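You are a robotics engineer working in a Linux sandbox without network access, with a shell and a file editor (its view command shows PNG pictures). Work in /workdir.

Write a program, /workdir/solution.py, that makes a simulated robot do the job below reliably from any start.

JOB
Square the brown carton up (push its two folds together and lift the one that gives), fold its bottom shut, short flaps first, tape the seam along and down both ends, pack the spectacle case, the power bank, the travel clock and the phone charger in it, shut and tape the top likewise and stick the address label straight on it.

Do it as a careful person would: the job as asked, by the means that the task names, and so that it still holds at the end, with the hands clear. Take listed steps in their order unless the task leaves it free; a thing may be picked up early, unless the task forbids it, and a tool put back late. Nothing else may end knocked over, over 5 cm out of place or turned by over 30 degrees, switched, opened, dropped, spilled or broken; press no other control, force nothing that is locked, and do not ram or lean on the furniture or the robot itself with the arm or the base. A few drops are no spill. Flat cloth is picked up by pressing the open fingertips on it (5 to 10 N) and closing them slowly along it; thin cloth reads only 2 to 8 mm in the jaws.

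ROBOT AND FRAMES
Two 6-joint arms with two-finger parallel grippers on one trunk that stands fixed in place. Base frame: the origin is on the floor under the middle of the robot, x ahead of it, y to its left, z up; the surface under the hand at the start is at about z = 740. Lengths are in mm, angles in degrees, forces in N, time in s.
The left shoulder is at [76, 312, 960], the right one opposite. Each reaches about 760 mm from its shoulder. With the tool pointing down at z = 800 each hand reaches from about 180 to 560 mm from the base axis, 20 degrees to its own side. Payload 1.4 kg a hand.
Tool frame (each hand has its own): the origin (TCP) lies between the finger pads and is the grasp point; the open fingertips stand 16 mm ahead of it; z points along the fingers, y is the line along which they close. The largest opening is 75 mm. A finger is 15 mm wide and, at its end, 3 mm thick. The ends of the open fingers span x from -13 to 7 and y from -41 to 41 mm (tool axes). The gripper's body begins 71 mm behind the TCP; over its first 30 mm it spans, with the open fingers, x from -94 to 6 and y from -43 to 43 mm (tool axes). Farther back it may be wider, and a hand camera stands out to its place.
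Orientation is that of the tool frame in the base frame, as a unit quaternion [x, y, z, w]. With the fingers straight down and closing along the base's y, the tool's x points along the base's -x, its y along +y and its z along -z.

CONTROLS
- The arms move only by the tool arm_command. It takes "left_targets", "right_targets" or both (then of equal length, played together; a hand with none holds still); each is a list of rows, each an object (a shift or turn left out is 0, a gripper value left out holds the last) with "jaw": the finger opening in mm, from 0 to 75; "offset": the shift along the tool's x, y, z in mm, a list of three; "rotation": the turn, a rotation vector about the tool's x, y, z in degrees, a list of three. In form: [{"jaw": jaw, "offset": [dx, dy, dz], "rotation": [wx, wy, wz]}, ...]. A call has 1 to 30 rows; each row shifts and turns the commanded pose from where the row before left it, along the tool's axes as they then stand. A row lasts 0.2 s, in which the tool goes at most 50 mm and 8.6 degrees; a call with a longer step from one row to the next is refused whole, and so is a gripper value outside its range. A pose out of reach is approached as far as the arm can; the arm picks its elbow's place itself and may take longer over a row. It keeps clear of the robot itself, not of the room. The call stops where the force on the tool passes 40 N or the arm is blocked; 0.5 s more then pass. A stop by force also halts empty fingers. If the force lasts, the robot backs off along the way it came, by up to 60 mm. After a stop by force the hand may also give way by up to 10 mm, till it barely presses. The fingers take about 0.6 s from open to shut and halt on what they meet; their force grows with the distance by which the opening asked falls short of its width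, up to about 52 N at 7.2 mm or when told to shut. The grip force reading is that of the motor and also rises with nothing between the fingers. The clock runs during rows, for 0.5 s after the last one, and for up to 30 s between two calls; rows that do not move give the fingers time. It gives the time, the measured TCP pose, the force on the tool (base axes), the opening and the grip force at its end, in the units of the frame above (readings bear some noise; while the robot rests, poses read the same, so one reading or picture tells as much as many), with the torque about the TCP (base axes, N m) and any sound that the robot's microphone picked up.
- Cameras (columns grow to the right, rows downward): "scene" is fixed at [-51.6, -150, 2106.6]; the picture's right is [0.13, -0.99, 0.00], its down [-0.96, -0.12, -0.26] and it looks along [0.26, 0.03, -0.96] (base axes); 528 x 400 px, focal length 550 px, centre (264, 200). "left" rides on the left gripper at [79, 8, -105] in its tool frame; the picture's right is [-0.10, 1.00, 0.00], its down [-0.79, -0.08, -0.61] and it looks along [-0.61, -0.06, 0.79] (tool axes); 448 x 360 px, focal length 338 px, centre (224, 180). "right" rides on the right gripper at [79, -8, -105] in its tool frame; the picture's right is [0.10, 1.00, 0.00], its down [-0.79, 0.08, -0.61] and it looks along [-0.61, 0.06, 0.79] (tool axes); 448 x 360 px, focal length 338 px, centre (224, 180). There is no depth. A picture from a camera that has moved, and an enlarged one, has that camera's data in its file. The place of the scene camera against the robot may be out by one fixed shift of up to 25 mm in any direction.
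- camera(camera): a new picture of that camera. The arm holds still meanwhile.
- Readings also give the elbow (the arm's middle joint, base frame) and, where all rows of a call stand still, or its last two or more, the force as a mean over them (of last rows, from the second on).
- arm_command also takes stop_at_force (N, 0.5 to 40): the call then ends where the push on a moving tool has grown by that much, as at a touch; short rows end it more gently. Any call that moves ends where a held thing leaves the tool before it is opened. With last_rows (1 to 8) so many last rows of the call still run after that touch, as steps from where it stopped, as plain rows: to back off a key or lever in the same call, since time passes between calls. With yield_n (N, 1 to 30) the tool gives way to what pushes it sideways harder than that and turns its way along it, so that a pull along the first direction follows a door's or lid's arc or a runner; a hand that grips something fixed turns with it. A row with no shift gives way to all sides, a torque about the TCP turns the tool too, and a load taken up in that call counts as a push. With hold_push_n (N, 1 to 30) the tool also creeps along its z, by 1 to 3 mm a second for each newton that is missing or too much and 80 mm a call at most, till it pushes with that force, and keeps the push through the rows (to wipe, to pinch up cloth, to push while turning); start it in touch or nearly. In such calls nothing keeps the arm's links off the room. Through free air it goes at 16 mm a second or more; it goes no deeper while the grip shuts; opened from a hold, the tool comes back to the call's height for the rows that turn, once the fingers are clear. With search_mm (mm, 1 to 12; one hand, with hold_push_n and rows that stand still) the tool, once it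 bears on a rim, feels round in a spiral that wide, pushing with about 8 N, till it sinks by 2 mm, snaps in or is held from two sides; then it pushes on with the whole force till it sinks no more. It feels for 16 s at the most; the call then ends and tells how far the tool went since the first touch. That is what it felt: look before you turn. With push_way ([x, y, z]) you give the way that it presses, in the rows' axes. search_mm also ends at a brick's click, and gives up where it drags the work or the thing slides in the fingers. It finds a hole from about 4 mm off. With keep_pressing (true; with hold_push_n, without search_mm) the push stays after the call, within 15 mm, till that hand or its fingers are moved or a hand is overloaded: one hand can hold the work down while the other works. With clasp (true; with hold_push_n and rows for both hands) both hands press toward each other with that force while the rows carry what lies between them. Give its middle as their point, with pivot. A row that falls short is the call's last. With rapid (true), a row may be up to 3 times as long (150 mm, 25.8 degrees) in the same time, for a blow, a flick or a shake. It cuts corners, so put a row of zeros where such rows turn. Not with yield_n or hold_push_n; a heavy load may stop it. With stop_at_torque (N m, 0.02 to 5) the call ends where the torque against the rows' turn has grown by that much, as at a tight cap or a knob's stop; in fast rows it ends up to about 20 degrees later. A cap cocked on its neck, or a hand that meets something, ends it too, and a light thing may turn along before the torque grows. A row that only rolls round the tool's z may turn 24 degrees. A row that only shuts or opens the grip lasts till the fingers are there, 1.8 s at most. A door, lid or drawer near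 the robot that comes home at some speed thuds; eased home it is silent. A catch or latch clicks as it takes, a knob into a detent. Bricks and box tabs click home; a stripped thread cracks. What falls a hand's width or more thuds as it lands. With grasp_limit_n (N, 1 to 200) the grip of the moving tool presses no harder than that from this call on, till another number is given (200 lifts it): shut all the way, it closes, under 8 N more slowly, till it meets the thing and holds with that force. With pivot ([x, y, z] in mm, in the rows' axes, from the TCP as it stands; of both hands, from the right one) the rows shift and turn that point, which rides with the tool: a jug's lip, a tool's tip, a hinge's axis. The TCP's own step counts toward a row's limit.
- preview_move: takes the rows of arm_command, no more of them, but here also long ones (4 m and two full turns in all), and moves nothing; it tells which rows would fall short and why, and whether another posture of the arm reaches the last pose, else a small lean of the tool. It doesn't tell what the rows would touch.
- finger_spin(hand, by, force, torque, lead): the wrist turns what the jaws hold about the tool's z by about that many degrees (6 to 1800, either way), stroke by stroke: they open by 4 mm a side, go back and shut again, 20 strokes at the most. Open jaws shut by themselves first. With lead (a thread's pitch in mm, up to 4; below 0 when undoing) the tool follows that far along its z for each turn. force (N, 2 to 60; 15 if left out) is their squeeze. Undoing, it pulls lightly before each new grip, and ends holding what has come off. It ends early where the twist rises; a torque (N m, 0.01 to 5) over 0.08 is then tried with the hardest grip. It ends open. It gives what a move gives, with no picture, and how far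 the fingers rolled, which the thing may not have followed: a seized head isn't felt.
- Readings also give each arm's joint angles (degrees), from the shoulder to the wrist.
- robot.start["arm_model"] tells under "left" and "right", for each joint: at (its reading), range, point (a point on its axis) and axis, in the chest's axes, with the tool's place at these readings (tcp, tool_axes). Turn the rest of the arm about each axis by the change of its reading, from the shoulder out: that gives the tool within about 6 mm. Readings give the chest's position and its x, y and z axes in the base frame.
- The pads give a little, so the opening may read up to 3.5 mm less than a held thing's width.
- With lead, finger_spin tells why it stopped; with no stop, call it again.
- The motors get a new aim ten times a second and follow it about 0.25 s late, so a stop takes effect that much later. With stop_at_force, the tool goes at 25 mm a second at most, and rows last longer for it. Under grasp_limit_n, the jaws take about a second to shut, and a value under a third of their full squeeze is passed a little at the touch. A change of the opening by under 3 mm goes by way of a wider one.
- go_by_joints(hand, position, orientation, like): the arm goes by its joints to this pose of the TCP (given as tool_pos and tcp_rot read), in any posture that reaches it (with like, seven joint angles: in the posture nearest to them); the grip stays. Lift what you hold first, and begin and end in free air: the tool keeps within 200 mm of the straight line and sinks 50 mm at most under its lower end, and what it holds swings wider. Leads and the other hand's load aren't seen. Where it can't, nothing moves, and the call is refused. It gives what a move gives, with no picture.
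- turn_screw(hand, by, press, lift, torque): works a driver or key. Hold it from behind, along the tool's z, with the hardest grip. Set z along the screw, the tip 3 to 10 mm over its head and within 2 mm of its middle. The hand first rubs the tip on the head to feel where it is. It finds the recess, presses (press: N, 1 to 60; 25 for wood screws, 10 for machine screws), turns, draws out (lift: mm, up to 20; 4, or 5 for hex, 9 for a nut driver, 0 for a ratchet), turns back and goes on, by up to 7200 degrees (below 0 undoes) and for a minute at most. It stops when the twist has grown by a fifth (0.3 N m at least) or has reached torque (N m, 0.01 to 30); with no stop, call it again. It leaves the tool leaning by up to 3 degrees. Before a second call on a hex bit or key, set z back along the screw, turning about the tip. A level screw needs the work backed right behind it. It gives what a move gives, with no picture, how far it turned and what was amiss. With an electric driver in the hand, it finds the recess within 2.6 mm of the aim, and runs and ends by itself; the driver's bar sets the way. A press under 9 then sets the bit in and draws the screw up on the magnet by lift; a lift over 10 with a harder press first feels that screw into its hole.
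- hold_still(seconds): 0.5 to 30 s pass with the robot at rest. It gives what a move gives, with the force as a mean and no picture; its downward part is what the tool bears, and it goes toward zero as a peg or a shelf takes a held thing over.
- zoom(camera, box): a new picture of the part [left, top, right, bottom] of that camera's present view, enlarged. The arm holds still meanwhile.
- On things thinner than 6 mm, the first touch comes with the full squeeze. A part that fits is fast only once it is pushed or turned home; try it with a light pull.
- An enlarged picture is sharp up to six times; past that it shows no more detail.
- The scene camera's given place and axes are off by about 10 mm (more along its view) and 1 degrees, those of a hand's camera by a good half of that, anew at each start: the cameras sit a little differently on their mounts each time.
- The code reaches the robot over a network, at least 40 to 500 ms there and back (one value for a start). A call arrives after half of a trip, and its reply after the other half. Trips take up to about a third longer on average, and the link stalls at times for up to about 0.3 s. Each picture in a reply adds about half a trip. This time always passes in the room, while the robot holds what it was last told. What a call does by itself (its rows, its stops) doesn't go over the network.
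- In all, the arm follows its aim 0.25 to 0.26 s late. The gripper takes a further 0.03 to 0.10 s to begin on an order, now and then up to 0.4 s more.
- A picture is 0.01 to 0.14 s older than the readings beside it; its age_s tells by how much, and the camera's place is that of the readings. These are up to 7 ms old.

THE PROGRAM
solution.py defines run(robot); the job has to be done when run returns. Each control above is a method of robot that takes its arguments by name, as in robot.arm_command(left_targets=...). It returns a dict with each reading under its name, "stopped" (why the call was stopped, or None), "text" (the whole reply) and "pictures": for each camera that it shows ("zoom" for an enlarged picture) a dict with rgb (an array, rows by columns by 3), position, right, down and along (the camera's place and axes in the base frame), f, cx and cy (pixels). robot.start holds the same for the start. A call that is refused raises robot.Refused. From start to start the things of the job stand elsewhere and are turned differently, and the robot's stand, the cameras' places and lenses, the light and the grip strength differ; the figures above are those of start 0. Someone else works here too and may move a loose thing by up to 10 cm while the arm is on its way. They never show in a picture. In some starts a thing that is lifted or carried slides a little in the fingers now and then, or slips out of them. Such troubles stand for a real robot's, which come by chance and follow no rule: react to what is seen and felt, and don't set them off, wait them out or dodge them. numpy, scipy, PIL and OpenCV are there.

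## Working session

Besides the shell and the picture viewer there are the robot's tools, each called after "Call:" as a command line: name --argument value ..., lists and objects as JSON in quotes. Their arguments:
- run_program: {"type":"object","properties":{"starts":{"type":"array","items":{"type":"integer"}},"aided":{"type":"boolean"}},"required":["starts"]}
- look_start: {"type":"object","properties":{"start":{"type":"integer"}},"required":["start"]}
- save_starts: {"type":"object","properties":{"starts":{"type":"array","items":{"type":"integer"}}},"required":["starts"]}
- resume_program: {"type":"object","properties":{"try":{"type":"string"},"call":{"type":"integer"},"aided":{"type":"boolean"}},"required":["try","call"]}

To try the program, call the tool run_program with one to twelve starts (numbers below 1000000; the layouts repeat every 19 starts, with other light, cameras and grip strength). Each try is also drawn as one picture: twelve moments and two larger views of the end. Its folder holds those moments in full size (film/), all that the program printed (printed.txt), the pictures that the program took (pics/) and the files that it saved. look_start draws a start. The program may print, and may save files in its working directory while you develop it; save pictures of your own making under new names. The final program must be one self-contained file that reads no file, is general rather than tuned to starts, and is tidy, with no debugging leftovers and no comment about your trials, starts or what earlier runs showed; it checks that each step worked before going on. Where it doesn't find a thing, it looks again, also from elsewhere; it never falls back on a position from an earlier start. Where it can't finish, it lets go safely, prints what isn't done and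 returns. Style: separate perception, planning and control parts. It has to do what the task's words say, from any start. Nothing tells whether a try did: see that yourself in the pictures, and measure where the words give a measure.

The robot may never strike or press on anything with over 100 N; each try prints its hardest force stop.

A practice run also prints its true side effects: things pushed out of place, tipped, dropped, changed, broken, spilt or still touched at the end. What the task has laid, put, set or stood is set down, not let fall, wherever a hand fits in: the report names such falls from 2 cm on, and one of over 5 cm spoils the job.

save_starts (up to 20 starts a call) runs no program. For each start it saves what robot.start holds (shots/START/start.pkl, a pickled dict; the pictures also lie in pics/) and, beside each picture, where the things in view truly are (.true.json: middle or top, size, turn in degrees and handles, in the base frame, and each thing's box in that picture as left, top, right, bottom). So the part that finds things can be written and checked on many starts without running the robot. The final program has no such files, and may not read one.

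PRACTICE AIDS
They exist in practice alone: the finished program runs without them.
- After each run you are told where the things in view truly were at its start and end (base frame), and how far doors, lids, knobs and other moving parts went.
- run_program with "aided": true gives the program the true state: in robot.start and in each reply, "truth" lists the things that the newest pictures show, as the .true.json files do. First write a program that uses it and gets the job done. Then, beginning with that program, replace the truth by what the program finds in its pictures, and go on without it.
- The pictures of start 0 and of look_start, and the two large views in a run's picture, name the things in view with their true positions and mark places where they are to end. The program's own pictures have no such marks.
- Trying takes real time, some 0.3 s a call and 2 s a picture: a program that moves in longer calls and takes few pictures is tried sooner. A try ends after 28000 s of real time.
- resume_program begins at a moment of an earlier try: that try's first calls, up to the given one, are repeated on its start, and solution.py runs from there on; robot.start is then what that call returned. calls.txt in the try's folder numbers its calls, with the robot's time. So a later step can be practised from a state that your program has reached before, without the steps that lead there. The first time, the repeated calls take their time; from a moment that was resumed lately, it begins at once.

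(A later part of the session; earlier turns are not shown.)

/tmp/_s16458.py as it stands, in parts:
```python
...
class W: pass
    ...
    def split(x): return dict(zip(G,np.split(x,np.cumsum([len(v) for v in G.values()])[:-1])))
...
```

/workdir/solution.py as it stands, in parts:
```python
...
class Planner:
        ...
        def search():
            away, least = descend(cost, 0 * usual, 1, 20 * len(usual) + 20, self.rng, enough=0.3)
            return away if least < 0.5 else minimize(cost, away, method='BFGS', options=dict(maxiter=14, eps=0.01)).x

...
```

```bash
cd /workdir; cat src/70_job.py | tail -n +331
```

```text
            raise Setback('the flaps do not lie flat')
        self.see_carton(replace(self.carton, flaps=SHUT), hands=[self.right])
        self.possible = [replace(self.carton, flaps=AJAR)]

    def roll(self, aims, speed=SLOW, laying=True):
        """Rolls the gun along a part of its way. The tape is heard to rip off the roll as it is laid, and to snap if it parts."""
        self.driver.move({self.right: aims}, speed, rest=1)
        dbg('roll', place(inv(self.carton.top), place(self.right.pose, self.right.aim.at)), self.right.error(), ''.join(s[0] for s in self.driver.sounds), tr())
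        if norm(self.right.error()) > 20:
            raise Setback('the roller left its way')
        if 'snap' in self.driver.sounds or (laying and 'rip' not in self.driver.sounds):
            raise Setback('the tape did not run on')
        if laying:
            self.driver.sounds.clear()

    def tape(self, end):
        """Lays one strip up the right wall, along the seam and down the left wall."""
        if end not in self.taped:
            self.ready_gun(tolerance=8)
            self.hold_shut()
            way = self.plan_taping()
            self.pick_up(self.right, self.gun, lambda: (way.grip,))
            far, near = way.approach()
            self.travel({self.right: far})
            self.driver.move({self.right: near})
            self.driver.settle(self.right, tolerance=1.5)
            self.lay_strip(way)
            self.taped.add(end)
            self.travel({self.right: way.aim(-60, 70, -20)})
            self.set_down(self.right, self.gun, way.grip, self.gun.pose)
        self.see_carton(replace(self.carton, flaps=SHUT))
        if not self.looks_taped():
            self.taped.remove(end)
            raise Setback('the tape does not cover the seam and both ends')

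    def looks_taped(self):
        dbg('taped', '%.2f' % taped_share(self.carton_views, self.carton))
        if taped_share(self.carton_views, self.carton) > 0.8:
            return True
        top = self.carton.top
        views = self.look(self.both(lambda side: (place(top, [(x, side * LENGTH / 2, -30) for x in (-70, 0, 70)]),
                                                  place(top, (-70, 310 * side, 260)))))
        dbg('taped again', '%.2f' % taped_share(self.carton_views + views, self.carton))
        return taped_share(self.carton_views + views, self.carton) > 0.8

    def lay_strip(self, way):
        left, right, move = self.left, self.right, self.driver.move
        self.driver.sounds.clear()
        move({right: way.up_the_wall()[:3]}, rest=1)
        del self.driver.sounds[:-1]     # it does no harm if the tape parts at the first touch and takes again
        self.roll(way.up_the_wall()[3:], 1.5 * CREEP)
        self.roll(way.onto_the_top(), 1.5 * CREEP, laying=False)
        self.driver.settle(right, tolerance=3)
        self.roll(way.first_half())
        move({left: [left.here(), left.here().moved((0, 25, 35))]})
        self.stand_aside(left)
        self.roll(way.second_half())
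        way.frame = shift(z=0.7 * right.error()[2]) @ way.frame     # to the level of the top as the roller feels it
        move({right: way.off_the_top()}, CREEP, rest=1)
        dbg('edge', right.error())
        if right.error()[2] > 8:        # the roller hangs on the edge
            move({right: right.aim.moved(along(way.frame, 0, 8, 0))}, CREEP, rest=1)
        self.roll(way.off_the_top()[-1:], CREEP, laying=False)
        (over, *pinning), (easing, *parting) = way.pinning(), way.parting()
        self.travel({left: over}, 0)
        move({left: pinning})
        self.roll(way.down_the_wall()[:-1], 1.5 * CREEP)
        move({right: way.down_the_wall()[-1]}, 1.5 * CREEP, rest=1)
        dbg('end', right.error(), self.driver.sounds)
        move({right: easing})
        move({left: [left.here(), over]})
        self.stand_aside(left)
        move({right: parting})
        dbg('parted', right.error(), self.driver.sounds)
        if 'snap' not in self.driver.sounds:
            raise Setback('the tape did not part')

    def plan_taping(self):
        def paths(**settings):
            way = Taping(self.carton, **settings)
            self.right.load = self.gun.load(way.grip)
            over, _, pressing = way.pinning()
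            return {self.left: [aside(1), aside(1), over, pressing, pressing, pressing, over],
                    self.right: [way.up_the_wall()[1], *way.off_the_top()[::3], *way.down_the_wall()[::3], *way.parting()[:1] * 2]}

        chosen, cost = self.planner.best(paths, Taping.SETTINGS, ignore=(self.gun.name,), touching=('carton', 'table'))
        dbg('taping', chosen, cost)
        self.right.load = Load()
        return Taping(self.carton, **chosen)

    def in_carton(self, item):
        x, y, _ = place(inv(self.carton.pose), item.pose[:3, 3])
        return abs(x) < WIDTH / 2 and abs(y) < LENGTH / 2

    def hand_over(self, item, grip):
        """The left hand lays an item where the right one can take it by a grip."""
        def penalty(pose):
            return (self.crowding(item, pose, room=25) + self.best_side(self.right, item, pose, grip)[1]
                    + (norm(pose[:2, 3] - (320, 70)) / 60) ** 2)

        self.move_item(item, self.BETWEEN_HANDS, penalty)

    def plan_packing(self, item):
        chosen, cost = self.planner.best(lambda yaw: {self.right: Packing(self.carton, item, yaw).way_in()},
                                         dict(yaw=(0, 2.5)), ignore=('carton', *Packing.SLOTS), alone=True)
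        dbg('packing', item.name, chosen, cost)
        return Packing(self.carton, item, **chosen), cost

    def pack(self, item):
        """Sets an item down in its place in the carton."""
        if self.in_carton(item):
            return
        right, move = self.right, self.driver.move
        way, cost = self.plan_packing(item)
        if cost > 8:
            self.set_straight()
            way, _ = self.plan_packing(item)

        def plan():
            if self.best_side(right, item, item.pose, way.grip)[1] > 3:
                self.hand_over(item, way.grip)
            self.stand_aside(self.left)
            return self.best_side(right, item, item.pose, way.grip)

        self.pick_up(right, item, plan)
        entry, *further = way.way_in()
        self.travel({right: entry}, rest=3)
        self.driver.settle(right, tolerance=2)
        move({right: further}, 1.5 * SLOW)
        self.driver.settle(right, tolerance=2)
        move({right: way.aim(-5)}, 1.5 * CREEP)
        dbg('placed', right.error(), tr(item.name, 'brown carton'))
        if right.error()[2] > 16 + 8 * self.failures:
            move({right: way.way_in()[::-1]})
            raise Setback(f'the {item.name} does not go down into its place')
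        right.load, item.pose = Load(), way.pose
        if self.driver.grip(right, item.width + 7) < item.width + 5.5:
            self.driver.grip(right, right.width - 1.5)      # or the fingers would wedge in the carton
        move({right: further[-1]})
        if item is self.items[0]:
            move({right: way.making_room()})
        move({right: [further[0], entry]}, BRISK)
        dbg('out', tr(item.name, 'brown carton'))
        self.note(item)
        self.see_carton(self.carton)
        self.check_packed(item)

    def check_packed(self, item):
        corners, = item.solids()
        dbg('seen', '%.2f' % seen_share(self.carton_views, corners, item.colours))
        if seen_share(self.carton_views, corners, item.colours) < 0.2:
            from_above = self.look({self.right: (corners[::5], item.pose[:3, 3] + 400 * UP)})
            if seen_share(from_above, corners, item.colours) < 0.2:
                self.lost.append(item)
                raise Setback(f'the {item.name} is not seen in its place')

    def plan_labelling(self):
        plans = []
        for flip in (-1, 1):
            def paths(**settings):
                way = Labelling(self.feeder, flip, **settings)
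                return {self.left: way.laying(self.carton) + way.leaving(self.carton)}

            def fetching(**settings):
                way = Labelling(self.feeder, flip, **settings)
                return self.planner.strain({self.left: way.to_feeder() + way.from_feeder()}, (self.feeder.name,), alone=True)

            chosen, cost = self.planner.best(paths, Labelling.SETTINGS, fetching, ignore=('carton',), alone=True)
            dbg('label', flip, chosen, cost)
            plans.append((Labelling(self.feeder, flip, **chosen), cost))
        return min(plans, key=lambda plan: plan[1])[0]

    def take_label(self):
        """Peels the label off the feeder with the left hand."""
        left, right, move = self.left, self.right, self.driver.move
        self.stand_aside(right)
        self.inspect(left, self.feeder)
        way = self.labelling = self.plan_labelling()
        first, *further = way.to_feeder()
        self.travel({left: first}, first.jaw, rest=3)
        move({left: further})
        self.driver.settle(left)
        self.driver.grip(left, 0)
        move({left: way.from_feeder()})
        dbg('taken', tr('address label'))
        left.load, held = way.load(), way.in_fingers(left.pose)
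        views = self.look({right: (held, held.mean(axis=0) + (30, -200, 220))})
        dbg('held', '%.2f' % seen_share(views, held, self.feeder.colours))
        keep('label', (views, held))
        if seen_share(views, held, self.feeder.colours) < 0.15 and self.spot(self.feeder, views, near=50):
            left.load = Load()
            raise Setback('the label did not come off the feeder')

    def lay_label(self):
        """The left hand lays the label on the top, and the right one pins its far end while the left lets go."""
        left, right, move, way = self.left, self.right, self.driver.move, self.labelling
        if not left.load:
            return
        self.stand_aside(right)
        first, *further = way.laying(self.carton)
        self.travel({left: first}, rest=3)
        self.driver.settle(left)
        move({left: further}, CREEP)
        left.load = Load()
        dbg('laid', left.error(), tr('address label', 'brown carton'))
        over, near, pressing = self.plan_pressing(way.target(self.carton), 38)
        self.travel({right: over}, 0)
        move({right: [near, pressing]})
        self.driver.grip(left, 10)
        move({left: way.leaving(self.carton)}, CREEP)
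        dbg('left', left.error(), tr('address label', 'brown carton'))
        self.stand_aside(left)
        move({right: [near, over]})
        self.press_along(way.target(self.carton), (0, -38))

    def plan_pressing(self, label_pose, x):
        chosen, cost = self.planner.best(lambda **settings: {self.right: pressing_on(label_pose, x, **settings)},
                                         dict(tilt=(25, 10), lean=(-10, 15)), touching=('carton',))
        dbg('press', chosen, cost)
        return pressing_on(label_pose, x, **chosen)

    def press_along(self, label_pose, places):
        for x in places:
            over, near, pressing = self.plan_pressing(label_pose, x)
            self.travel({self.right: over}, 0)
            self.driver.move({self.right: [near, pressing]}, rest=2)
            self.driver.move({self.right: [near, over]})
        dbg('pressed', tr('address label', 'brown carton'))

    def check_label(self):
        self.see_carton(self.carton)
        label = Feeder.label_at(self.carton.top[2, 3] - TABLE)
        label.pose = self.labelling.target(self.carton) @ shift(z=-label.high[2])
        pose, quality = find_thing(label, self.carton_views, where=lambda spot: norm(spot - label.pose[:2, 3]) < 60)
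        dbg('label', '%.2f' % quality, pose is not None and (place(inv(self.carton.top), pose[:3, 3]), heading(inv(label.pose) @ pose)))
        if quality < 0.45:
            raise Setback('the label is not seen on the carton')
        if abs(wrap(heading(inv(label.pose) @ pose), 180)) > 10:
            raise Setback('the label is askew')

    def steps(self):
        def shutting(end):
            return [(f'folding the short {end} flaps', lambda: self.fold(ShortFolding)),
                    (f'folding the long {end} flaps', lambda: self.fold(LongFolding)),
                    (f'taping the {end}', lambda: self.tape(end))]

        return [('calibrating', self.calibrate), ('finding the things', self.survey), ('making room', self.make_room),
                ('laying the tape gun ready', self.ready_gun), ('squaring the carton up', self.square_up),
                ('standing it up', lambda: self.tumble(lying=False)), *shutting('bottom'),
                ('laying the carton down', lambda: self.tumble(lying=True, other_end_shut=True, flaps=UPRIGHT)),
                ('standing it on its bottom', lambda: self.tumble(lying=False)),
                *[(f'packing the {item.name}', lambda item=item: self.pack(item)) for item in self.items],
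                *shutting('top'), ('taking the label', self.take_label), ('sticking the label on', self.lay_label),
                ('laying the tape gun back', self.return_gun), ('checking the label', self.check_label),
                ('taking the hands clear', lambda: self.stand_aside(*self.hands))]

    def give_up(self):
        """Lets go safely and leaves the place as tidy as it can."""
        for act in (self.recover, *[self.return_gun] * (self.gun_home is not None), lambda: self.stand_aside(*self.hands)):
            with suppress(Exception):
                act()


def run(robot):
    job = Job(robot)
    steps = job.steps()
    for number, (_, step) in enumerate(steps):
        try:
            job.attempt(step)
        except Setback as setback:
            job.give_up()
            print(f'Stopped, as {setback}. Not done: ' + ', '.join(name for name, _ in steps[number:]) + '.')
            return
    print('The carton is packed, taped and labelled.')
```

```bash
cd /workdir; cat src/65_handling.py
```

```text
class Worker:
    """Joins perception, planning and the driver into the acts that the steps of the job are made of."""

    HOVER = 70.0
    SWEEP = ((290, 280, -150), (580, 230, -100), (580, 0, -330), (480, 120, -560), (420, 340, -740),
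             (290, 0, -550), (240, 130, -350))      # spots to look at: x, then y for each hand
    BETWEEN_HANDS = list(product(range(240, 480, 30), range(10, 170, 30)))      # spots that both hands can reach

    def __init__(self, robot):
        self.rng = np.random.default_rng(0)
        self.driver = Driver(robot)
        self.hands = self.left, self.right = self.driver.hands
        self.planner = Planner(self.hands, self.rng)
        self.table = self.carton = self.leaflet = None
        self.items, self.gun, self.feeder = goods(), Gun(), Feeder()
        self.carton_views = []      # the pictures in which the carton was last found
        self.possible = []          # other states that the carton may be in if the present step fails
        self.lost = []              # things that have to be looked for
        self.failures = 0           # how often the present step has failed

    def note(self, thing):
        """Tells the planner where a thing or the carton now is."""
        if isinstance(thing, Carton):
            self.carton = thing
        self.planner.obstacles[thing.name] = thing.boxes()

    def both(self, aims_for):
        return {hand: aims_for(hand.side) for hand in self.hands}

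    def travel(self, goals, jaw=None, rest=0):
        """Takes one hand or both through free air to postures or aims, by another way if the robot refuses one."""
        goals = {hand: hand.solve(goal.pose) if isinstance(goal, Aim) else goal for hand, goal in goals.items()}
        for _ in range(2):
            with suppress(FellShort):
                return self.swing_to(goals, jaw, rest)
            for hand in goals:
                self.edge_away(hand, 30)
        self.swing_to(goals, jaw, rest)

    def swing_to(self, goals, jaw, rest):
        speed = BRISK if any(hand.load for hand in goals) else FAST
        widest = max([hand.width for hand in goals] + [jaw or 0])
        for hand in goals:
            if not hand.in_step and self.planner.gap(hand, hand.joints) > 15:
                self.driver.get_in_step(hand)
            if jaw is not None and jaw < widest - 5 and self.planner.room_gap(hand, goals[hand], widest) < 15:
                self.driver.play({one: [replace(one.aim, jaw=jaw)] for one in goals}, rest=1)
                widest = jaw
        if len(goals) == 2 and self.planner.free_together(goals, widest):
            self.driver.swing({hand: [goal] for hand, goal in goals.items()}, jaw, speed, rest)
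            return
        for hand in sorted(goals, key=lambda hand: -self.planner.arm_gap(hand, goals[hand])):
            self.driver.swing({hand: self.planner.route(hand, goals[hand], widest)}, jaw, speed, rest)

    def stand_aside(self, *hands):
        self.travel({hand: aside(hand.side) for hand in hands})

    def look(self, sights):
        """Takes a picture with each hand named, given (points to see, eye point) for it."""
        border = np.clip(np.mean([eye[1] for _, eye in sights.values()]), -215, 215) if len(sights) == 2 else None
        self.travel({hand: self.planner.look_posture(hand, targets, vec(*eye), border)
                     for hand, (targets, eye) in sights.items()}, OPEN)
        return self.driver.views(sights)

    def sweep_table(self, scatter=0.0):
        views = []
        for x, *ys in self.SWEEP:
            views += self.look({hand: (vec(x, y, TABLE) + np.outer((-70, 0, 70), (0, 1, 0)),
                                       vec(140 + 0.35 * x, max(0.7 * y + 90 * hand.side, -540), 1140)
                                       + scatter * self.rng.normal(size=3)) for hand, y in zip(self.hands, ys)})
        return views

    def spot(self, thing, views, near=None, doubt=30):
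        """Looks for a thing in some views and notes it if it is there."""
        def likely(spot):
            return (self.table.may_hold(spot) and min(reach_to(side, spot) for side in thing.SIDES) < 760
                    and (near is None or norm(spot - thing.solids()[0].mean(axis=0)[:2]) < near))

        others = [other for other in (self.feeder, *self.items) if other is not thing and other.pose is not None]
        behind = [self.leaflet.corners()] * ('red' not in thing.colours)
        if 'white' in thing.colours:
            behind += [box.corners() for other in others for box in other.boxes()]
        pose, quality = find_thing(thing, views, behind, likely, doubt)
        dbg('spot', thing.name, round(quality, 2), vs_truth(thing, pose))
        keep('spot', (thing, views[:2], behind, pose))
        if quality < 0.45:
            return False
        thing.pose = pose
        self.note(thing)
        return True

    def seek(self, things):
        """Looks over the whole table for things, again from elsewhere for those that it misses."""
        for scatter in (0, 40, 70):
            views = self.sweep_table(scatter)
            things = [thing for thing in things if not self.spot(thing, views)]
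            if not things:
                return
        raise Setback('not found: ' + ', '.join(thing.name for thing in things))

    def inspect(self, hand, thing):
        """Has a close look at a thing, and looks round for it if it is no longer there."""
        middle = np.vstack(thing.solids()).mean(axis=0)
        towards = unit(vec(60, 300 * hand.side, middle[2]) - middle)
        for height, scatter in ((290, 0), (400, 0), (380, 70), (380, 70)):
            targets = np.vstack(thing.solids())[::5] + scatter * self.rng.normal(size=3) * (1, 1, 0)
            if self.spot(thing, self.look({hand: (targets, middle + 80 * towards + height * UP)}), near=200):
                return
        self.seek([thing])

    def see_carton(self, expected, loose=(), hands=None, others=()):
        """Finds the carton about as it is expected, or in one of some other states. Looks from further places
        if it matches badly."""
        self.note(expected)
        self.planner.obstacles['carton'] += [box for other in others for box in other.boxes()]
        frame, self.carton_views = on_table(expected.x, expected.y, expected.yaw), []
        corners = np.vstack([box.corners() for box in self.planner.obstacles['carton']])
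        for scatter, enough in ((0, 0.86), (50, 0.8), (70, 0.72)):
            sights = {hand: (corners[hand.side * (corners[:, 1] - expected.y) > -150],
                             place(frame, (-150, 260 * hand.side, 380 + 0.45 * np.ptp(corners[:, 2])))
                             + scatter * self.rng.normal(size=3))
                      for hand in hands or self.hands if not hand.load}
            self.carton_views += self.look(sights)
            matches = [find_carton(state, self.carton_views, loose, 60 + scatter) for state in (expected, *others)]
            found, quality = max(matches, key=lambda match: match[1] + 0.015 * (match is matches[0]))
            dbg('carton', '%.2f' % quality, carton_vs_truth(found))
            keep('carton', (expected, self.carton_views, loose, found))
            if quality > enough:
                self.note(found)
                self.possible = []
                return
        raise Setback('the carton is not as it should be')

    def displaced(self, hand, thing, grip, doubt=30):
        """How far, and by what angle, a look from where the hand is finds a grip on a thing to have moved."""
        before = thing.pose
        if not self.spot(thing, self.driver.views([hand], swung=doubt > 1), 130, doubt):
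            return vec(np.inf, np.inf)
        turned = heading(inv(before) @ thing.pose)
        thing.pose = thing.pose @ rz(wrap(turned, thing.symmetry) - turned)
        return vec(*apart(before @ grip, thing.pose @ grip))

    def hover(self, hand, thing, grip, sure):
        """Brings the open hand over its grip on a thing; tells whether the thing is still there."""
        self.travel({hand: Aim(thing.pose @ grip).moved(self.HOVER * UP)}, OPEN)
        return sure or (self.displaced(hand, thing, grip) < (15, 12)).all()

    def grasp(self, hand, thing, grip, sure):
        """From over the grip, goes down and shuts the fingers on a thing; tells whether they have it as planned."""
        aim = Aim(thing.pose @ grip, thing.jaw, at=(0, 0, 0))
        self.driver.move({hand: aim.moved(38 * UP)}, BRISK)
        self.driver.settle(hand, tolerance=2)
        self.driver.move({hand: aim})
        if hand.error()[2] < 9:
            self.driver.settle(hand, tolerance=2)
            dbg('grasp', hand.error())
            if ((sure or (self.displaced(hand, thing, grip, doubt=1) < 20).all())
                    and abs(self.driver.grip(hand, 0) + 1.5 - thing.width) < 4.5):
                return True
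        self.let_go(hand, thing.jaw)
        thing.pose = aim.pose @ inv(grip)
        return False

    def let_go(self, hand, jaw):
        hand.load = Load()
        self.driver.move({hand: hand.here()})
        self.driver.grip(hand, jaw)
        self.driver.move({hand: hand.aim.moved(self.HOVER * UP)}, BRISK)

    def lift(self, hand, thing, grip):
        self.planner.obstacles.pop(thing.name, None)
        hand.load = thing.load(grip)
        self.driver.move({hand: hand.aim.moved(self.HOVER * UP)}, BRISK)

    def set_down(self, hand, thing, grip, pose):
        """Carries a held thing to a pose on the table and lets go of it there."""
        aim = Aim(pose @ grip, at=(0, 0, 0))
        self.travel({hand: aim.moved(self.HOVER * UP)})
        self.driver.move({hand: aim.moved(18 * UP)}, BRISK)
        if norm(hand.error()) > 16:     # it has turned in the fingers and touches early; a lighter grip lets it turn back
            self.driver.grip(hand, thing.width - 2)
        self.driver.move({hand: aim.moved(-6 * UP)}, 1.5 * CREEP)
        dbg('set down', hand.error(), hand.width)
        self.let_go(hand, thing.jaw)
        thing.pose = pose
        self.note(thing)

    def crowding(self, thing, pose, zones=(), room=35):
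        """A cost for laying a thing at a pose: near the table's edge, in a zone to keep free or close to others."""
        corners = np.vstack([box.corners()[::2] for box in thing.boxes(pose)])
        points = (corners[:, None] + corners).reshape(-1, 3) / 2 + 10 * UP
        others = [box for other in (self.feeder, self.gun, self.carton, *self.items) if other is not thing
                  for box in self.planner.obstacles.get(other.name, ())] + [self.leaflet]
        return (shortfall(self.table.room(corners), 8) + shortfall(min(box.distance(points).min() for box in others), room)
                + sum(shortfall(zone.distance(points).min(), 12) for zone in zones)
                + max(70 - self.table.room([pose[:, 3]]), 0) / 15)

    def best_side(self, hand, item, pose, grip):
        """Of the grips that are alike by an item's symmetry, the easiest with the item at a pose, and its cost."""
        grips = [rz(angle) @ grip for angle in range(0, 360, item.symmetry)]
        costs = [self.planner.strain({hand: [Aim(pose @ one, item.jaw).moved(up * UP) for up in (0, self.HOVER)]},
                                     (item.name,), ('table',), alone=True)
                 if abs(hand.solve(pose @ one)[5]) < 140 else np.inf for one in grips]
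        return grips[np.argmin(costs)], min(costs)

    def push_out(self, hand, item):
        """Pushes an item away from the robot's deck or the feeder, beside which the open hand has no room."""
        def penalty(heading, **_):
            pose = shift(*along(rz(heading), 60)) @ item.pose
            return self.crowding(item, pose, room=10) + shortfall(self.elbow_room(item, pose), 65) / 4

        plans = [self.planner.best(lambda **settings: {hand: pushing_out(item, **settings)},
                                   dict(heading=(heading, 20), lean=(22, 8), tilt=(0, 20), turned=(turned, 8)),
                                   penalty, touching=('table',), ignore=(item.name,), alone=True)
                 for heading in sorted(range(0, 360, 45), key=penalty)[:2] for turned in (90, -90)]
        dbg('push out', *[part for plan in plans for part in plan])
        over, *further = pushing_out(item, **min(plans, key=lambda plan: plan[1])[0])
        self.travel({hand: over}, 0, rest=3)
        self.driver.settle(hand, tolerance=2)
        self.driver.move({hand: further})
        self.inspect(hand, item)

    def elbow_room(self, item, pose):
        """How far an item at a pose is from what overhangs the table: the robot's deck and the label."""
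        over = item.solids(pose)[0] * (1, 1, 0) + (TABLE + Feeder.LABEL[2]) * UP
        return min(box.distance(over).min() for box in (DECK, *self.feeder.boxes()))

    def plan_shift(self, hand, item, starts, penalty, pushes=2):
        """The grip and the pose for moving an item to about one of some places (x, y, yaw)."""
        plans = []
        for quarters, (x, y, yaw) in product(range(0, 4, item.symmetry // 90), starts):
            def paths(x, y, yaw, tilt, roll):
                grip = item_grip(item, quarters, tilt, roll)
                return {hand: [Aim(pose @ grip, item.jaw).moved(up * UP) for up in (0, self.HOVER)
                               for pose in (item.pose, on_table(x, y, yaw - 90 * quarters))]}

            if abs(hand.solve(item.pose @ item_grip(item, quarters))[5]) < 120 - 30 * (item.symmetry == 90):
                settings = dict(x=(x, 30), y=(y, 30), yaw=(yaw, 40), tilt=(0, 18), roll=(0, 6))
                chosen, cost = self.planner.best(
                    paths, settings, lambda x, y, yaw, **_: penalty(on_table(x, y, yaw)),
                    ignore=(item.name,), touching=('table',), alone=True)
                plans.append((item_grip(item, quarters, chosen['tilt'], chosen['roll']),
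                              on_table(chosen['x'], chosen['y'], chosen['yaw'] - 90 * quarters), cost))
        dbg('shift plan', item.name, np.array([plan[2] for plan in plans]))
        grip, pose, cost = min(plans, key=lambda plan: plan[2])
        if cost > 10 and pushes and self.elbow_room(item, item.pose) < 50:
            self.push_out(hand, item)
            return self.plan_shift(hand, item, starts, penalty, pushes - 1)
        if cost > 120 * (1 + self.failures):
            raise Setback(f'the {item.name} is out of the {hand.name} arm\'s reach')
        return grip, pose

    def carry(self, hand, item, spots, penalty):
        """Takes an item to near that one of some spots at which a penalty is least."""
        self.stand_aside(self.planner.other(hand))
        starts = sorted([(*spot, yaw) for spot in spots for yaw in (0, -45, -90, 45)],
                        key=lambda start: penalty(on_table(*start)))[:2]
        self.set_down(hand, item, *self.pick_up(hand, item, lambda: self.plan_shift(hand, item, starts, penalty)))

    def move_item(self, item, spots, penalty):
        """The left hand moves an item. The right one brings it first if it lies too far over on its side."""
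        from_left, from_right = (reach_to(hand.side, item.pose[:, 3]) for hand in self.hands)
        if from_left > max(from_right, 595):
            self.carry(self.right, item, self.BETWEEN_HANDS,
                       lambda pose: self.crowding(item, pose, room=25) + (norm(pose[:2, 3] - (340, 70)) / 60) ** 2)
        self.carry(self.left, item, spots, penalty)

    def pick_up(self, hand, thing, plan):
        """Lifts a thing by the grip that `plan` gives first; plans anew if the thing is found to have moved."""
        sure = False    # that the thing has not moved, and only looked so from close by, in the hand's shadow
        for _ in range(4):
            grip, *further = plan()
            before = thing.pose
            if self.hover(hand, thing, grip, sure) and self.grasp(hand, thing, grip, sure):
                self.lift(hand, thing, grip)
                return (grip, *further)
            if sure and thing.size[0] < 1.3 * thing.size[1]:
                thing.pose = thing.pose @ rz(90)    # its length may have been taken for its width
            self.inspect(hand, thing)
            sure = not sure and apart(before, thing.pose)[0] < 9
        raise Setback(f'the {thing.name} could not be gripped')

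    def withdraw(self):
        """Takes the force off both hands and draws them away from what they are close to."""
        with suppress(Setback):
            self.driver.move({hand: hand.here() for hand in self.hands}, BRISK)
        for hand in 3 * self.hands:
            self.edge_away(hand)

    def edge_away(self, hand, gap=18):
        if self.planner.gap(hand, hand.joints) < gap:
            with suppress(FellShort):
                self.driver.move({hand: hand.here().moved(self.planner.way_out(hand))})

    def recover(self):
        """Frees the hands, lays back what they hold and finds out anew how things stand."""
        for hand in self.hands:
            if hand.load.thing and self.driver.grip(hand, 0) < 8:
                thing, held = hand.load.thing, hand.pose @ inv(hand.load.grip)
                hand.load, thing.pose = Load(), on_table(*held[:2, 3], heading(held))
                self.lost.append(thing)
        self.withdraw()
        for hand in self.hands:
            if hand.load.thing:
                self.stand_aside(self.planner.other(hand))
                self.set_down(hand, hand.load.thing, hand.load.grip, hand.load.thing.pose)
        if self.carton:
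            self.see_carton(self.carton, loose=(8,), others=self.possible)
        while self.lost:
            self.inspect(self.hands[bool(self.lost[0].pose[1, 3] < 0)], self.lost[0])
            self.lost.pop(0)

    def attempt(self, step, tries=6):
        """Does a step. After a setback it puts things in order and tries again."""
        for self.failures in range(tries):
            try:
                if self.failures:
                    self.recover()
                return step()
            except Exception as setback:    # also a refused call, or a picture that makes no sense
                dbg('SETBACK', setback, '|', *[f'{f.name}:{f.lineno}' for f in traceback.extract_tb(setback.__traceback__)[1:5]], echo=True)
                reason = str(setback)
        raise Setback(reason)
```

```bash
cd /workdir; cat src/10_geometry.py | head -60; cat src/60_control.py; ./build.sh final; python3 -m pyflakes solution.py 2>&1 | head -40; grep -n "cost = \|traceback" solution.py
```

```text
"""Squares up a flat carton, shuts and tapes its bottom, packs it, shuts and tapes its top and labels it.

The parts, in order: geometry, models of the robot and the things, perception, planning, control, the job.
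Lengths are in mm, angles in degrees, forces in N. A pose is a 4 x 4 matrix in the base frame.
"""
import re
from contextlib import suppress
from dataclasses import dataclass, field, replace
from itertools import combinations, product

import cv2
import numpy as np
from numpy.linalg import inv, norm
from scipy.optimize import minimize
from scipy.sparse.csgraph import dijkstra
from scipy.spatial.distance import cdist
from scipy.spatial.transform import Rotation


class Setback(Exception):
    """A step did not work out."""


class FellShort(Setback):
    """The robot would not let an arm go all the way."""


# ======================================================================================================
# GEOMETRY
# ======================================================================================================

def vec(*values):
    return np.array(values, float)


def unit(v):
    return np.asarray(v, float) / np.maximum(norm(v, axis=-1, keepdims=True), 1e-9)


def shift(x=0.0, y=0.0, z=0.0):
    pose = np.eye(4)
    pose[:3, 3] = x, y, z
    return pose


def turn(axis, degrees):
    """Rotation about a coordinate axis; an array of angles gives an array of poses."""
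    angle = np.radians(degrees)
    i, j = (axis + 1) % 3, (axis + 2) % 3
    pose = np.zeros(np.shape(angle) + (4, 4))
    pose[..., axis, axis] = pose[..., 3, 3] = 1
    pose[..., i, i] = pose[..., j, j] = np.cos(angle)
    pose[..., j, i] = np.sin(angle)
    pose[..., i, j] = -np.sin(angle)
    return pose


def rx(degrees):
    return turn(0, degrees)

# ======================================================================================================
# CONTROL
# ======================================================================================================

ROW_TIME, ROW_SHIFT, ROW_TURN, ROWS_PER_CALL = 0.2, 48.0, 8.3, 30
FAST, BRISK, SLOW, CREEP = 190.0, 100.0, 40.0, 20.0     # mm a second
MAX_LEAD = 88.0     # the robot takes an arm for blocked if its command lies much farther from the tool


class Hand(Arm):
    """An arm under control. Its joints are soft, so a force is exerted by commanding beyond the true pose."""

    def __init__(self, name, side):
        super().__init__(name, side)
        self.aim = None
        self.goal = np.zeros(6)         # the joint angles of the aim
        self.lag = np.zeros(6)          # the part of the command that overcomes friction
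        self.trim = np.zeros(6)         # the part that takes out a remaining error
        self.jaw = OPEN
        self.in_step = False            # whether the robot's commanded pose is known exactly

    def start_afresh(self):
        self.effort = np.zeros(6)
        self.aim, self.goal, self.jaw = Aim(self.pose), self.joints, None
        self.lag, self.trim, self.in_step = np.zeros(6), np.zeros(6), False

    def command_for(self, aim):
        """Takes up the next aim and returns the joint angles to ask for."""
        goal = self.solve(aim.pose)
        self.lag = np.clip(self.lag + 2 * (goal - self.goal), -FRICTION, FRICTION)
        self.trim = self.trim * np.exp(-np.abs(goal - self.goal).max() / 15)
        self.aim, self.goal = aim, goal
        self.effort = self.effort_for(goal, aim.force, aim.at)
        self.effort *= MAX_LEAD / max(apart(aim.pose, self.tool(goal + self.effort / STIFFNESS))[0], MAX_LEAD)
        self.effort[0] += 0.3 * self.lag[0]     # the first joint bears no weight, so its drag takes up its play
        command = self.commands_for(goal, self.effort)
        short = np.clip(goal - self.solve(self.pose_in(self.posture(command - self.effort / STIFFNESS))), -8, 8)
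        short *= np.clip(self.margin(goal) / 8, 0, 1)
        return np.clip(command + short + self.lag + self.trim, JOINT_RANGE[0] + 1, JOINT_RANGE[1] - 1)

    def correct(self, joints=slice(None)):
        """Changes the trim so that the next command takes out what the joints fall short of their goal."""
        error = np.zeros(6)
        error[joints] = (self.goal - self.joints)[joints]
        wrong = np.abs(error) > 0.12
        lag = np.where(wrong, np.sign(error) * FRICTION, self.lag)
        self.trim = np.clip(self.trim + wrong * error - 0.25 * (lag - self.lag), -3, 3)
        self.lag = lag

    def error(self):
        """From where the working point is meant to be to where it is."""
        return place(self.pose, self.aim.at) - place(self.aim.pose, self.aim.at)

    def felt(self):
        """The force that the working point exerts, from how far the joints lag their command."""
        bearing = self.effort_for(self.joints, (0, 0, 0), self.aim.at) / STIFFNESS
        lagging = (self.command - self.read - self.lag - bearing) / FRICTION
        model = self.levers(self.joints, self.aim.at) / (STIFFNESS * FRICTION)[:, None]
        return np.linalg.lstsq(model, lagging, rcond=None)[0]

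    def here(self):
        """An aim at the pose that the tool has got to, with no force."""
        return Aim(self.pose, at=self.aim.at)


class Driver:
    """Turns aims into the robot's rows and keeps the hands up to date with its replies."""

    def __init__(self, robot):
        self.robot = robot
        self.hands = self.left, self.right = Hand('left', 1), Hand('right', -1)
        self.sounds = []
        self._take(robot.start)
        for hand in self.hands:
            hand.start_afresh()
            hand.command, hand.mount = hand.read, hand.mount_in(robot.start['pictures'][hand.name])

    def _take(self, reply):
        for hand in self.hands:
            hand.read = np.delete(np.array(reply[f'{hand.name}_joint angles'], float), 2)
            hand.width = reply[f'{hand.name}_width']
        for line in reply['text'].splitlines():
            if line.startswith('heard:'):
                self.sounds += line[len('heard:'):].replace(',', ' ').split()

    def views(self, hands, swung=True):
        """After a swing, the cameras stand where the readings say only a second into the next call."""
        if swung:
            self.play({hand: [hand.aim] for hand in hands}, rest=3)
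        return [View(self.robot.camera(camera=hand.name)['pictures'][hand.name], hand, self.hands[hand is self.left])
                for hand in hands]

    def wait(self, seconds):
        self._take(self.robot.hold_still(seconds=seconds))

    def get_in_step(self, hand):
        """Makes the robot's commanded pose known again, with the hand in free air."""
        pose = link_frames(hand.side, hand.command)[-1]
        try:
            reply = self.robot.go_by_joints(hand=hand.name, position=pose[:3, 3].tolist(),
                                            orientation=Rotation.from_matrix(pose[:3, :3]).as_quat().tolist(),
                                            like=np.insert(hand.command, 2, 0).tolist())
        except self.robot.Refused:
            return
        self._take(reply)
        hand.in_step = not reply['stopped']

    def _rows(self, tracks):
        """For each row of the call, each hand's command and the row that leads to it."""
        commands = {hand: hand.command for hand in tracks}
        for aims in zip(*tracks.values()):
            ends = {hand: hand.command_for(aim) for hand, aim in zip(tracks, aims)}
            for count in range(1, 100):
                ways = {hand: np.linspace(commands[hand], ends[hand], count + 1) for hand in tracks}
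                poses = {hand: link_frames(hand.side, ways[hand])[-1] for hand in tracks}
                steps = {hand: inv(poses[hand][:-1]) @ poses[hand][1:] for hand in tracks}
                if all(norm(step[:3, 3]) < ROW_SHIFT and norm(spin_of(step)) < ROW_TURN
                       for own in steps.values() for step in own):
                    break
            for number in range(count):
                rows = {}
                for hand, aim in zip(tracks, aims):
                    step = steps[hand][number]
                    row = {'offset': step[:3, 3].tolist(), 'rotation': spin_of(step).tolist()}
                    if aim.jaw is not None and aim.jaw != hand.jaw:
                        row['jaw'] = hand.jaw = float(aim.jaw)
                    rows[hand] = ways[hand][number + 1], row
                yield rows
            commands = ends

    def play(self, tracks, rest=0):
        """Runs lists of aims, one aim a row, for one hand or both. A row that falls short ends the robot's call."""
        rows = list(self._rows({hand: aims + aims[-1:] * rest for hand, aims in tracks.items()}))
        missed = 0.0
        while rows:
            batch = rows[:ROWS_PER_CALL]
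            reply = self.robot.arm_command(**{f'{hand.name}_targets': [row[hand][1] for row in batch]
                                              for hand in tracks})
            self._take(reply)
            short = re.search(r'(\w+) hand out of reach.*?\(row (\d+):.*?short by ([\d.]+) mm and ([\d.]+)', reply['text'])
            done = int(short[2]) if short else len(batch)
            missed += float(short[3]) + float(short[4]) + 1 if short else 0
            dbg(*leads(tracks, batch, reply))
            for hand in tracks:
                command, row = batch[done - 1][hand]
                if missed > 20 and short[1] == hand.name:
                    before = batch[done - 2][hand][0] if done > 1 else hand.command
                    command = command + (before - command) * min(float(short[3]) / (norm(row['offset']) + 0.1), 1)
                hand.command = hand.read if reply['stopped'] else command
                hand.in_step &= not short
            if reply['stopped'] or missed > 20:
                for hand in self.hands:
                    hand.start_afresh()
                raise Setback(reply['stopped']) if reply['stopped'] else FellShort('an arm fell short of its way')
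            rows = rows[done:]

    def move(self, paths, speed=SLOW, rest=0):
        """Goes straight from aim to aim. Each hand is given one aim or a list; both go in step."""
        paths = {hand: aims if isinstance(aims, list) else [aims] for hand, aims in paths.items()}
        tracks = {hand: [hand.aim] for hand in paths}
        for aims in zip(*paths.values()):
            legs = [(tracks[hand][-1], aim) for hand, aim in zip(paths, aims)]
            length = max(max(norm(place(a.pose, b.at) - place(b.pose, b.at)), 2.5 * apart(a.pose, b.pose)[1],
                             3 * norm(vec(*a.force) - b.force)) for a, b in legs)
            count = int(length / (speed * ROW_TIME)) + 1
            for hand, (a, b) in zip(paths, legs):
                tracks[hand] += [a.towards(b, (number + 1) / count) for number in range(count)]
        self.play({hand: track[1:] for hand, track in tracks.items()}, rest)

    def swing(self, routes, jaw=None, speed=FAST, rest=0):
        """Goes by the joints through lists of postures."""
        tracks = {hand: [] for hand in routes}
        starts = {hand: hand.goal for hand in routes}
        for goals in zip(*routes.values()):
            length = 0.0
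            for hand, goal in zip(routes, goals):
                poses = hand.tool(np.linspace(starts[hand], goal, 9))
                length = max(length, 8 * np.max([apart(a, b) for a, b in zip(poses, poses[1:])] * vec(1, 5.8)))
            count = int(length / (speed * ROW_TIME)) + 1
            for hand, goal in zip(routes, goals):
                tracks[hand] += [Aim(pose, jaw) for pose in hand.tool(np.linspace(starts[hand], goal, count + 1)[1:])]
                starts[hand] = goal
        self.play(tracks, rest)

    def settle(self, *hands, tolerance=1.2):
        """In free air, corrects the hands till their working points are where they are meant to be."""
        for _ in range(3):
            astray = [hand for hand in hands if norm(hand.error()) > tolerance]
            if not astray:
                return
            for hand in astray:
                hand.correct()
            self.play({hand: [hand.aim] for hand in astray})

    def grip(self, hand, opening):
        """Opens or shuts the fingers and returns the opening that they reach."""
        hand.jaw, hand.aim = float(opening), replace(hand.aim, jaw=None)
        self._take(self.robot.arm_command(**{f'{hand.name}_targets': [{'jaw': hand.jaw}]}))
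        return hand.width


python3.13: No module named pyflakes
2036:                chosen, cost = self.planner.best(
2041:        grip, pose, cost = min(plans, key=lambda plan: plan[2])
2226:        chosen, cost = self.planner.best(paths, settings, ignore=('carton',), touching=('table',))
2319:        chosen, cost = self.planner.best(paths, settings, penalty, ignore=('carton',))
2349:            chosen, cost = self.planner.best(
2391:        chosen, cost = self.planner.best(lambda **settings: self.both(folding(self.carton, **settings).outline),
2425:        chosen, cost = self.planner.best(lambda **settings: {self.left: holding_down(self.carton, **settings)},
2511:        chosen, cost = self.planner.best(paths, Taping.SETTINGS, ignore=(self.gun.name,), touching=('carton', 'table'))
2528:        chosen, cost = self.planner.best(lambda yaw: {self.right: Packing(self.carton, item, yaw).way_in()},
2537:        way, cost = self.plan_packing(item)
2588:            chosen, cost = self.planner.best(paths, Labelling.SETTINGS, fetching, ignore=('carton',), alone=True)
2631:        chosen, cost = self.planner.best(lambda **settings: {self.right: pressing_on(label_pose, x, **settings)},
```

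```bash
cd /workdir; cat > dev/lint.py <<'EOF'
import ast,re,sys,collections
src=open('solution.py').read(); t=ast.parse(src)
words=collections.Counter(re.findall(r'[A-Za-z_]\w*',re.sub(r'"""[\s\S]*?"""|#.*','',src)))
for n in ast.walk(t):
    if isinstance(n,(ast.FunctionDef,ast.ClassDef)) and words[n.name]<2 and not n.name.startswith('__') and n.name!='run': print('unused def',n.name,n.lineno)
    if isinstance(n,ast.FunctionDef):
        st={};ld=set()
        for m in ast.walk(n):
            if isinstance(m,ast.Name):
                if isinstance(m.ctx,ast.Store): st.setdefault(m.id,m.lineno)
                else: ld.add(m.id)
            if isinstance(m,ast.AugAssign) and isinstance(m.target,ast.Name): pass
        for a in n.args.args+n.args.kwonlyargs:
            if a.arg not in('self','cls'): st.setdefault(a.arg,n.lineno)
        for k,l in st.items():
            if k not in ld and k!='_': print('unused var',k,l,n.name)
    if isinstance(n,(ast.Module,ast.ClassDef)):
        for b in n.body:
            if isinstance(b,ast.Assign):
                for m in ast.walk(b):
                    if isinstance(m,ast.Name) and isinstance(m.ctx,ast.Store) and words[m.id]<2: print('unused const',m.id,m.lineno)
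    if isinstance(n,(ast.Import,ast.ImportFrom)):
        for a in n.names:
            if words[a.asname or a.name]<2: print('unused import',a.name)
    if isinstance(n,ast.Attribute) and isinstance(n.ctx,ast.Store):
        if not any(isinstance(m,ast.Attribute) and m.attr==n.attr and isinstance(m.ctx,ast.Load) for m in ast.walk(t)): print('unused attr',n.attr,n.lineno)
for i,l in enumerate(src.split('\n'),1):
    if len(l)>130: print('long',i,len(l))
    if re.search(r'\bdbg\b|\bkeep\(|truth|\btr\(|open\(|pickle|start \d|run \d|traceback',l): print('leftover',i,l.strip())
EOF
python3 dev/lint.py; grep -n "#" solution.py | grep -v "# ====" | cut -c1-200 | sed 's/.*#/#/' | head -150
```

```text
unused var side 1354 stance
unused var angle 1354 stance
unused def felt 1658
unused var cost 2226 plan_squaring
unused var cost 2349 shift_gun
unused var cost 2391 fold
unused var cost 2425 hold_shut
unused var cost 2511 plan_taping
unused var cost 2631 plan_pressing
unused var cost 2349 plan
long 2351 131
long 2509 131
# GEOMETRY
# MODEL OF THE ROBOT
# tool straight down, closing along the base's y
# the end of the shut fingers, in the tool frame
# from the last joint to the tool
# N m for each degree that a joint lags its command
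# degrees of lag before a joint moves
# degrees for each N m, unseen by the motors
# degrees, taken up on the side of the load
# of the plate on which the arms stand
# the tool's pose in the thing's frame
# true joint angles less their readings
# the shift by which the robot itself makes up for these offsets
# the hand camera in the tool frame, as the robot gives it
# the true camera against that
# the colour in which that camera sees the table
# the joint angles last asked of the motors
# torques asked for beyond the arm's own weight
# MODELS OF THE THINGS
# the colours that must be seen round it
# of the arms that may take it
# where it is gripped
# the opening for that
# the label's length and width, and its height over the table
# further room to leave round the label, which sticks to what brushes it
# the height of its middle plane as it lies
# inside the carton, and the thickness of its card
# the flaps' angles
# the angle between its walls, 90 when square
# how far the near, far, left and right flap of that end are folded in
# that end is towards the robot; else it is up
# PERCEPTION
# The readings are taken as about right with the tool straight down in the middle of its range.
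# the right end is too far out for both cameras
# Colours as (log red/green, log blue/green) less those of the table top, which takes out each camera's cast.
# what glare or deep shade turns a colour into
# PLANNING
# the first spheres of a hand
# any steeper, and the hands' bodies would meet the walls
# the carton tips the rest of the way as it is set down
# from the crease to the fingertips
# angles, each with the force to push with
# the extra forces to try at a stage where the flaps catch on the edges of those under them
# each hand's part of these; the softer right arm would shoot off its flap
# the gun with its roller down and the roll to the right
# places of the roller's axis
# away from the robot at the left wall, where the wrist comes close to the deck
# CONTROL
# mm a second
# the robot takes an arm for blocked if its command lies much farther from the tool
# the joint angles of the aim
# the part of the command that overcomes friction
# the part that takes out a remaining error
# whether the robot's commanded pose is known exactly
# the first joint bears no weight, so its drag takes up its play
# spots to look at: x, then y for each hand
# spots that both hands can reach
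# the pictures in which the carton was last found
# other states that the carton may be in if the present step fails
# things that have to be looked for
# how often the present step has failed
# it has turned in the fingers and touches early; a lighter grip lets it turn back
# that the thing has not moved, and only looked so from close by, in the hand's shadow
# its length may have been taken for its width
# also a refused call, or a picture that makes no sense
# THE JOB
# where the carton stands while it is worked on
# where it has room to be turned over
# the pictures taken for the calibration
# the ends of the carton that have their strip
# of the right fingertips: they have to meet the upper card
# one fingertip over the other keeps the end walls upright
# it does no harm if the tape parts at the first touch and takes again
# to the level of the top as the roller feels it
# the roller hangs on the edge
# or the fingers would wedge in the carton
```

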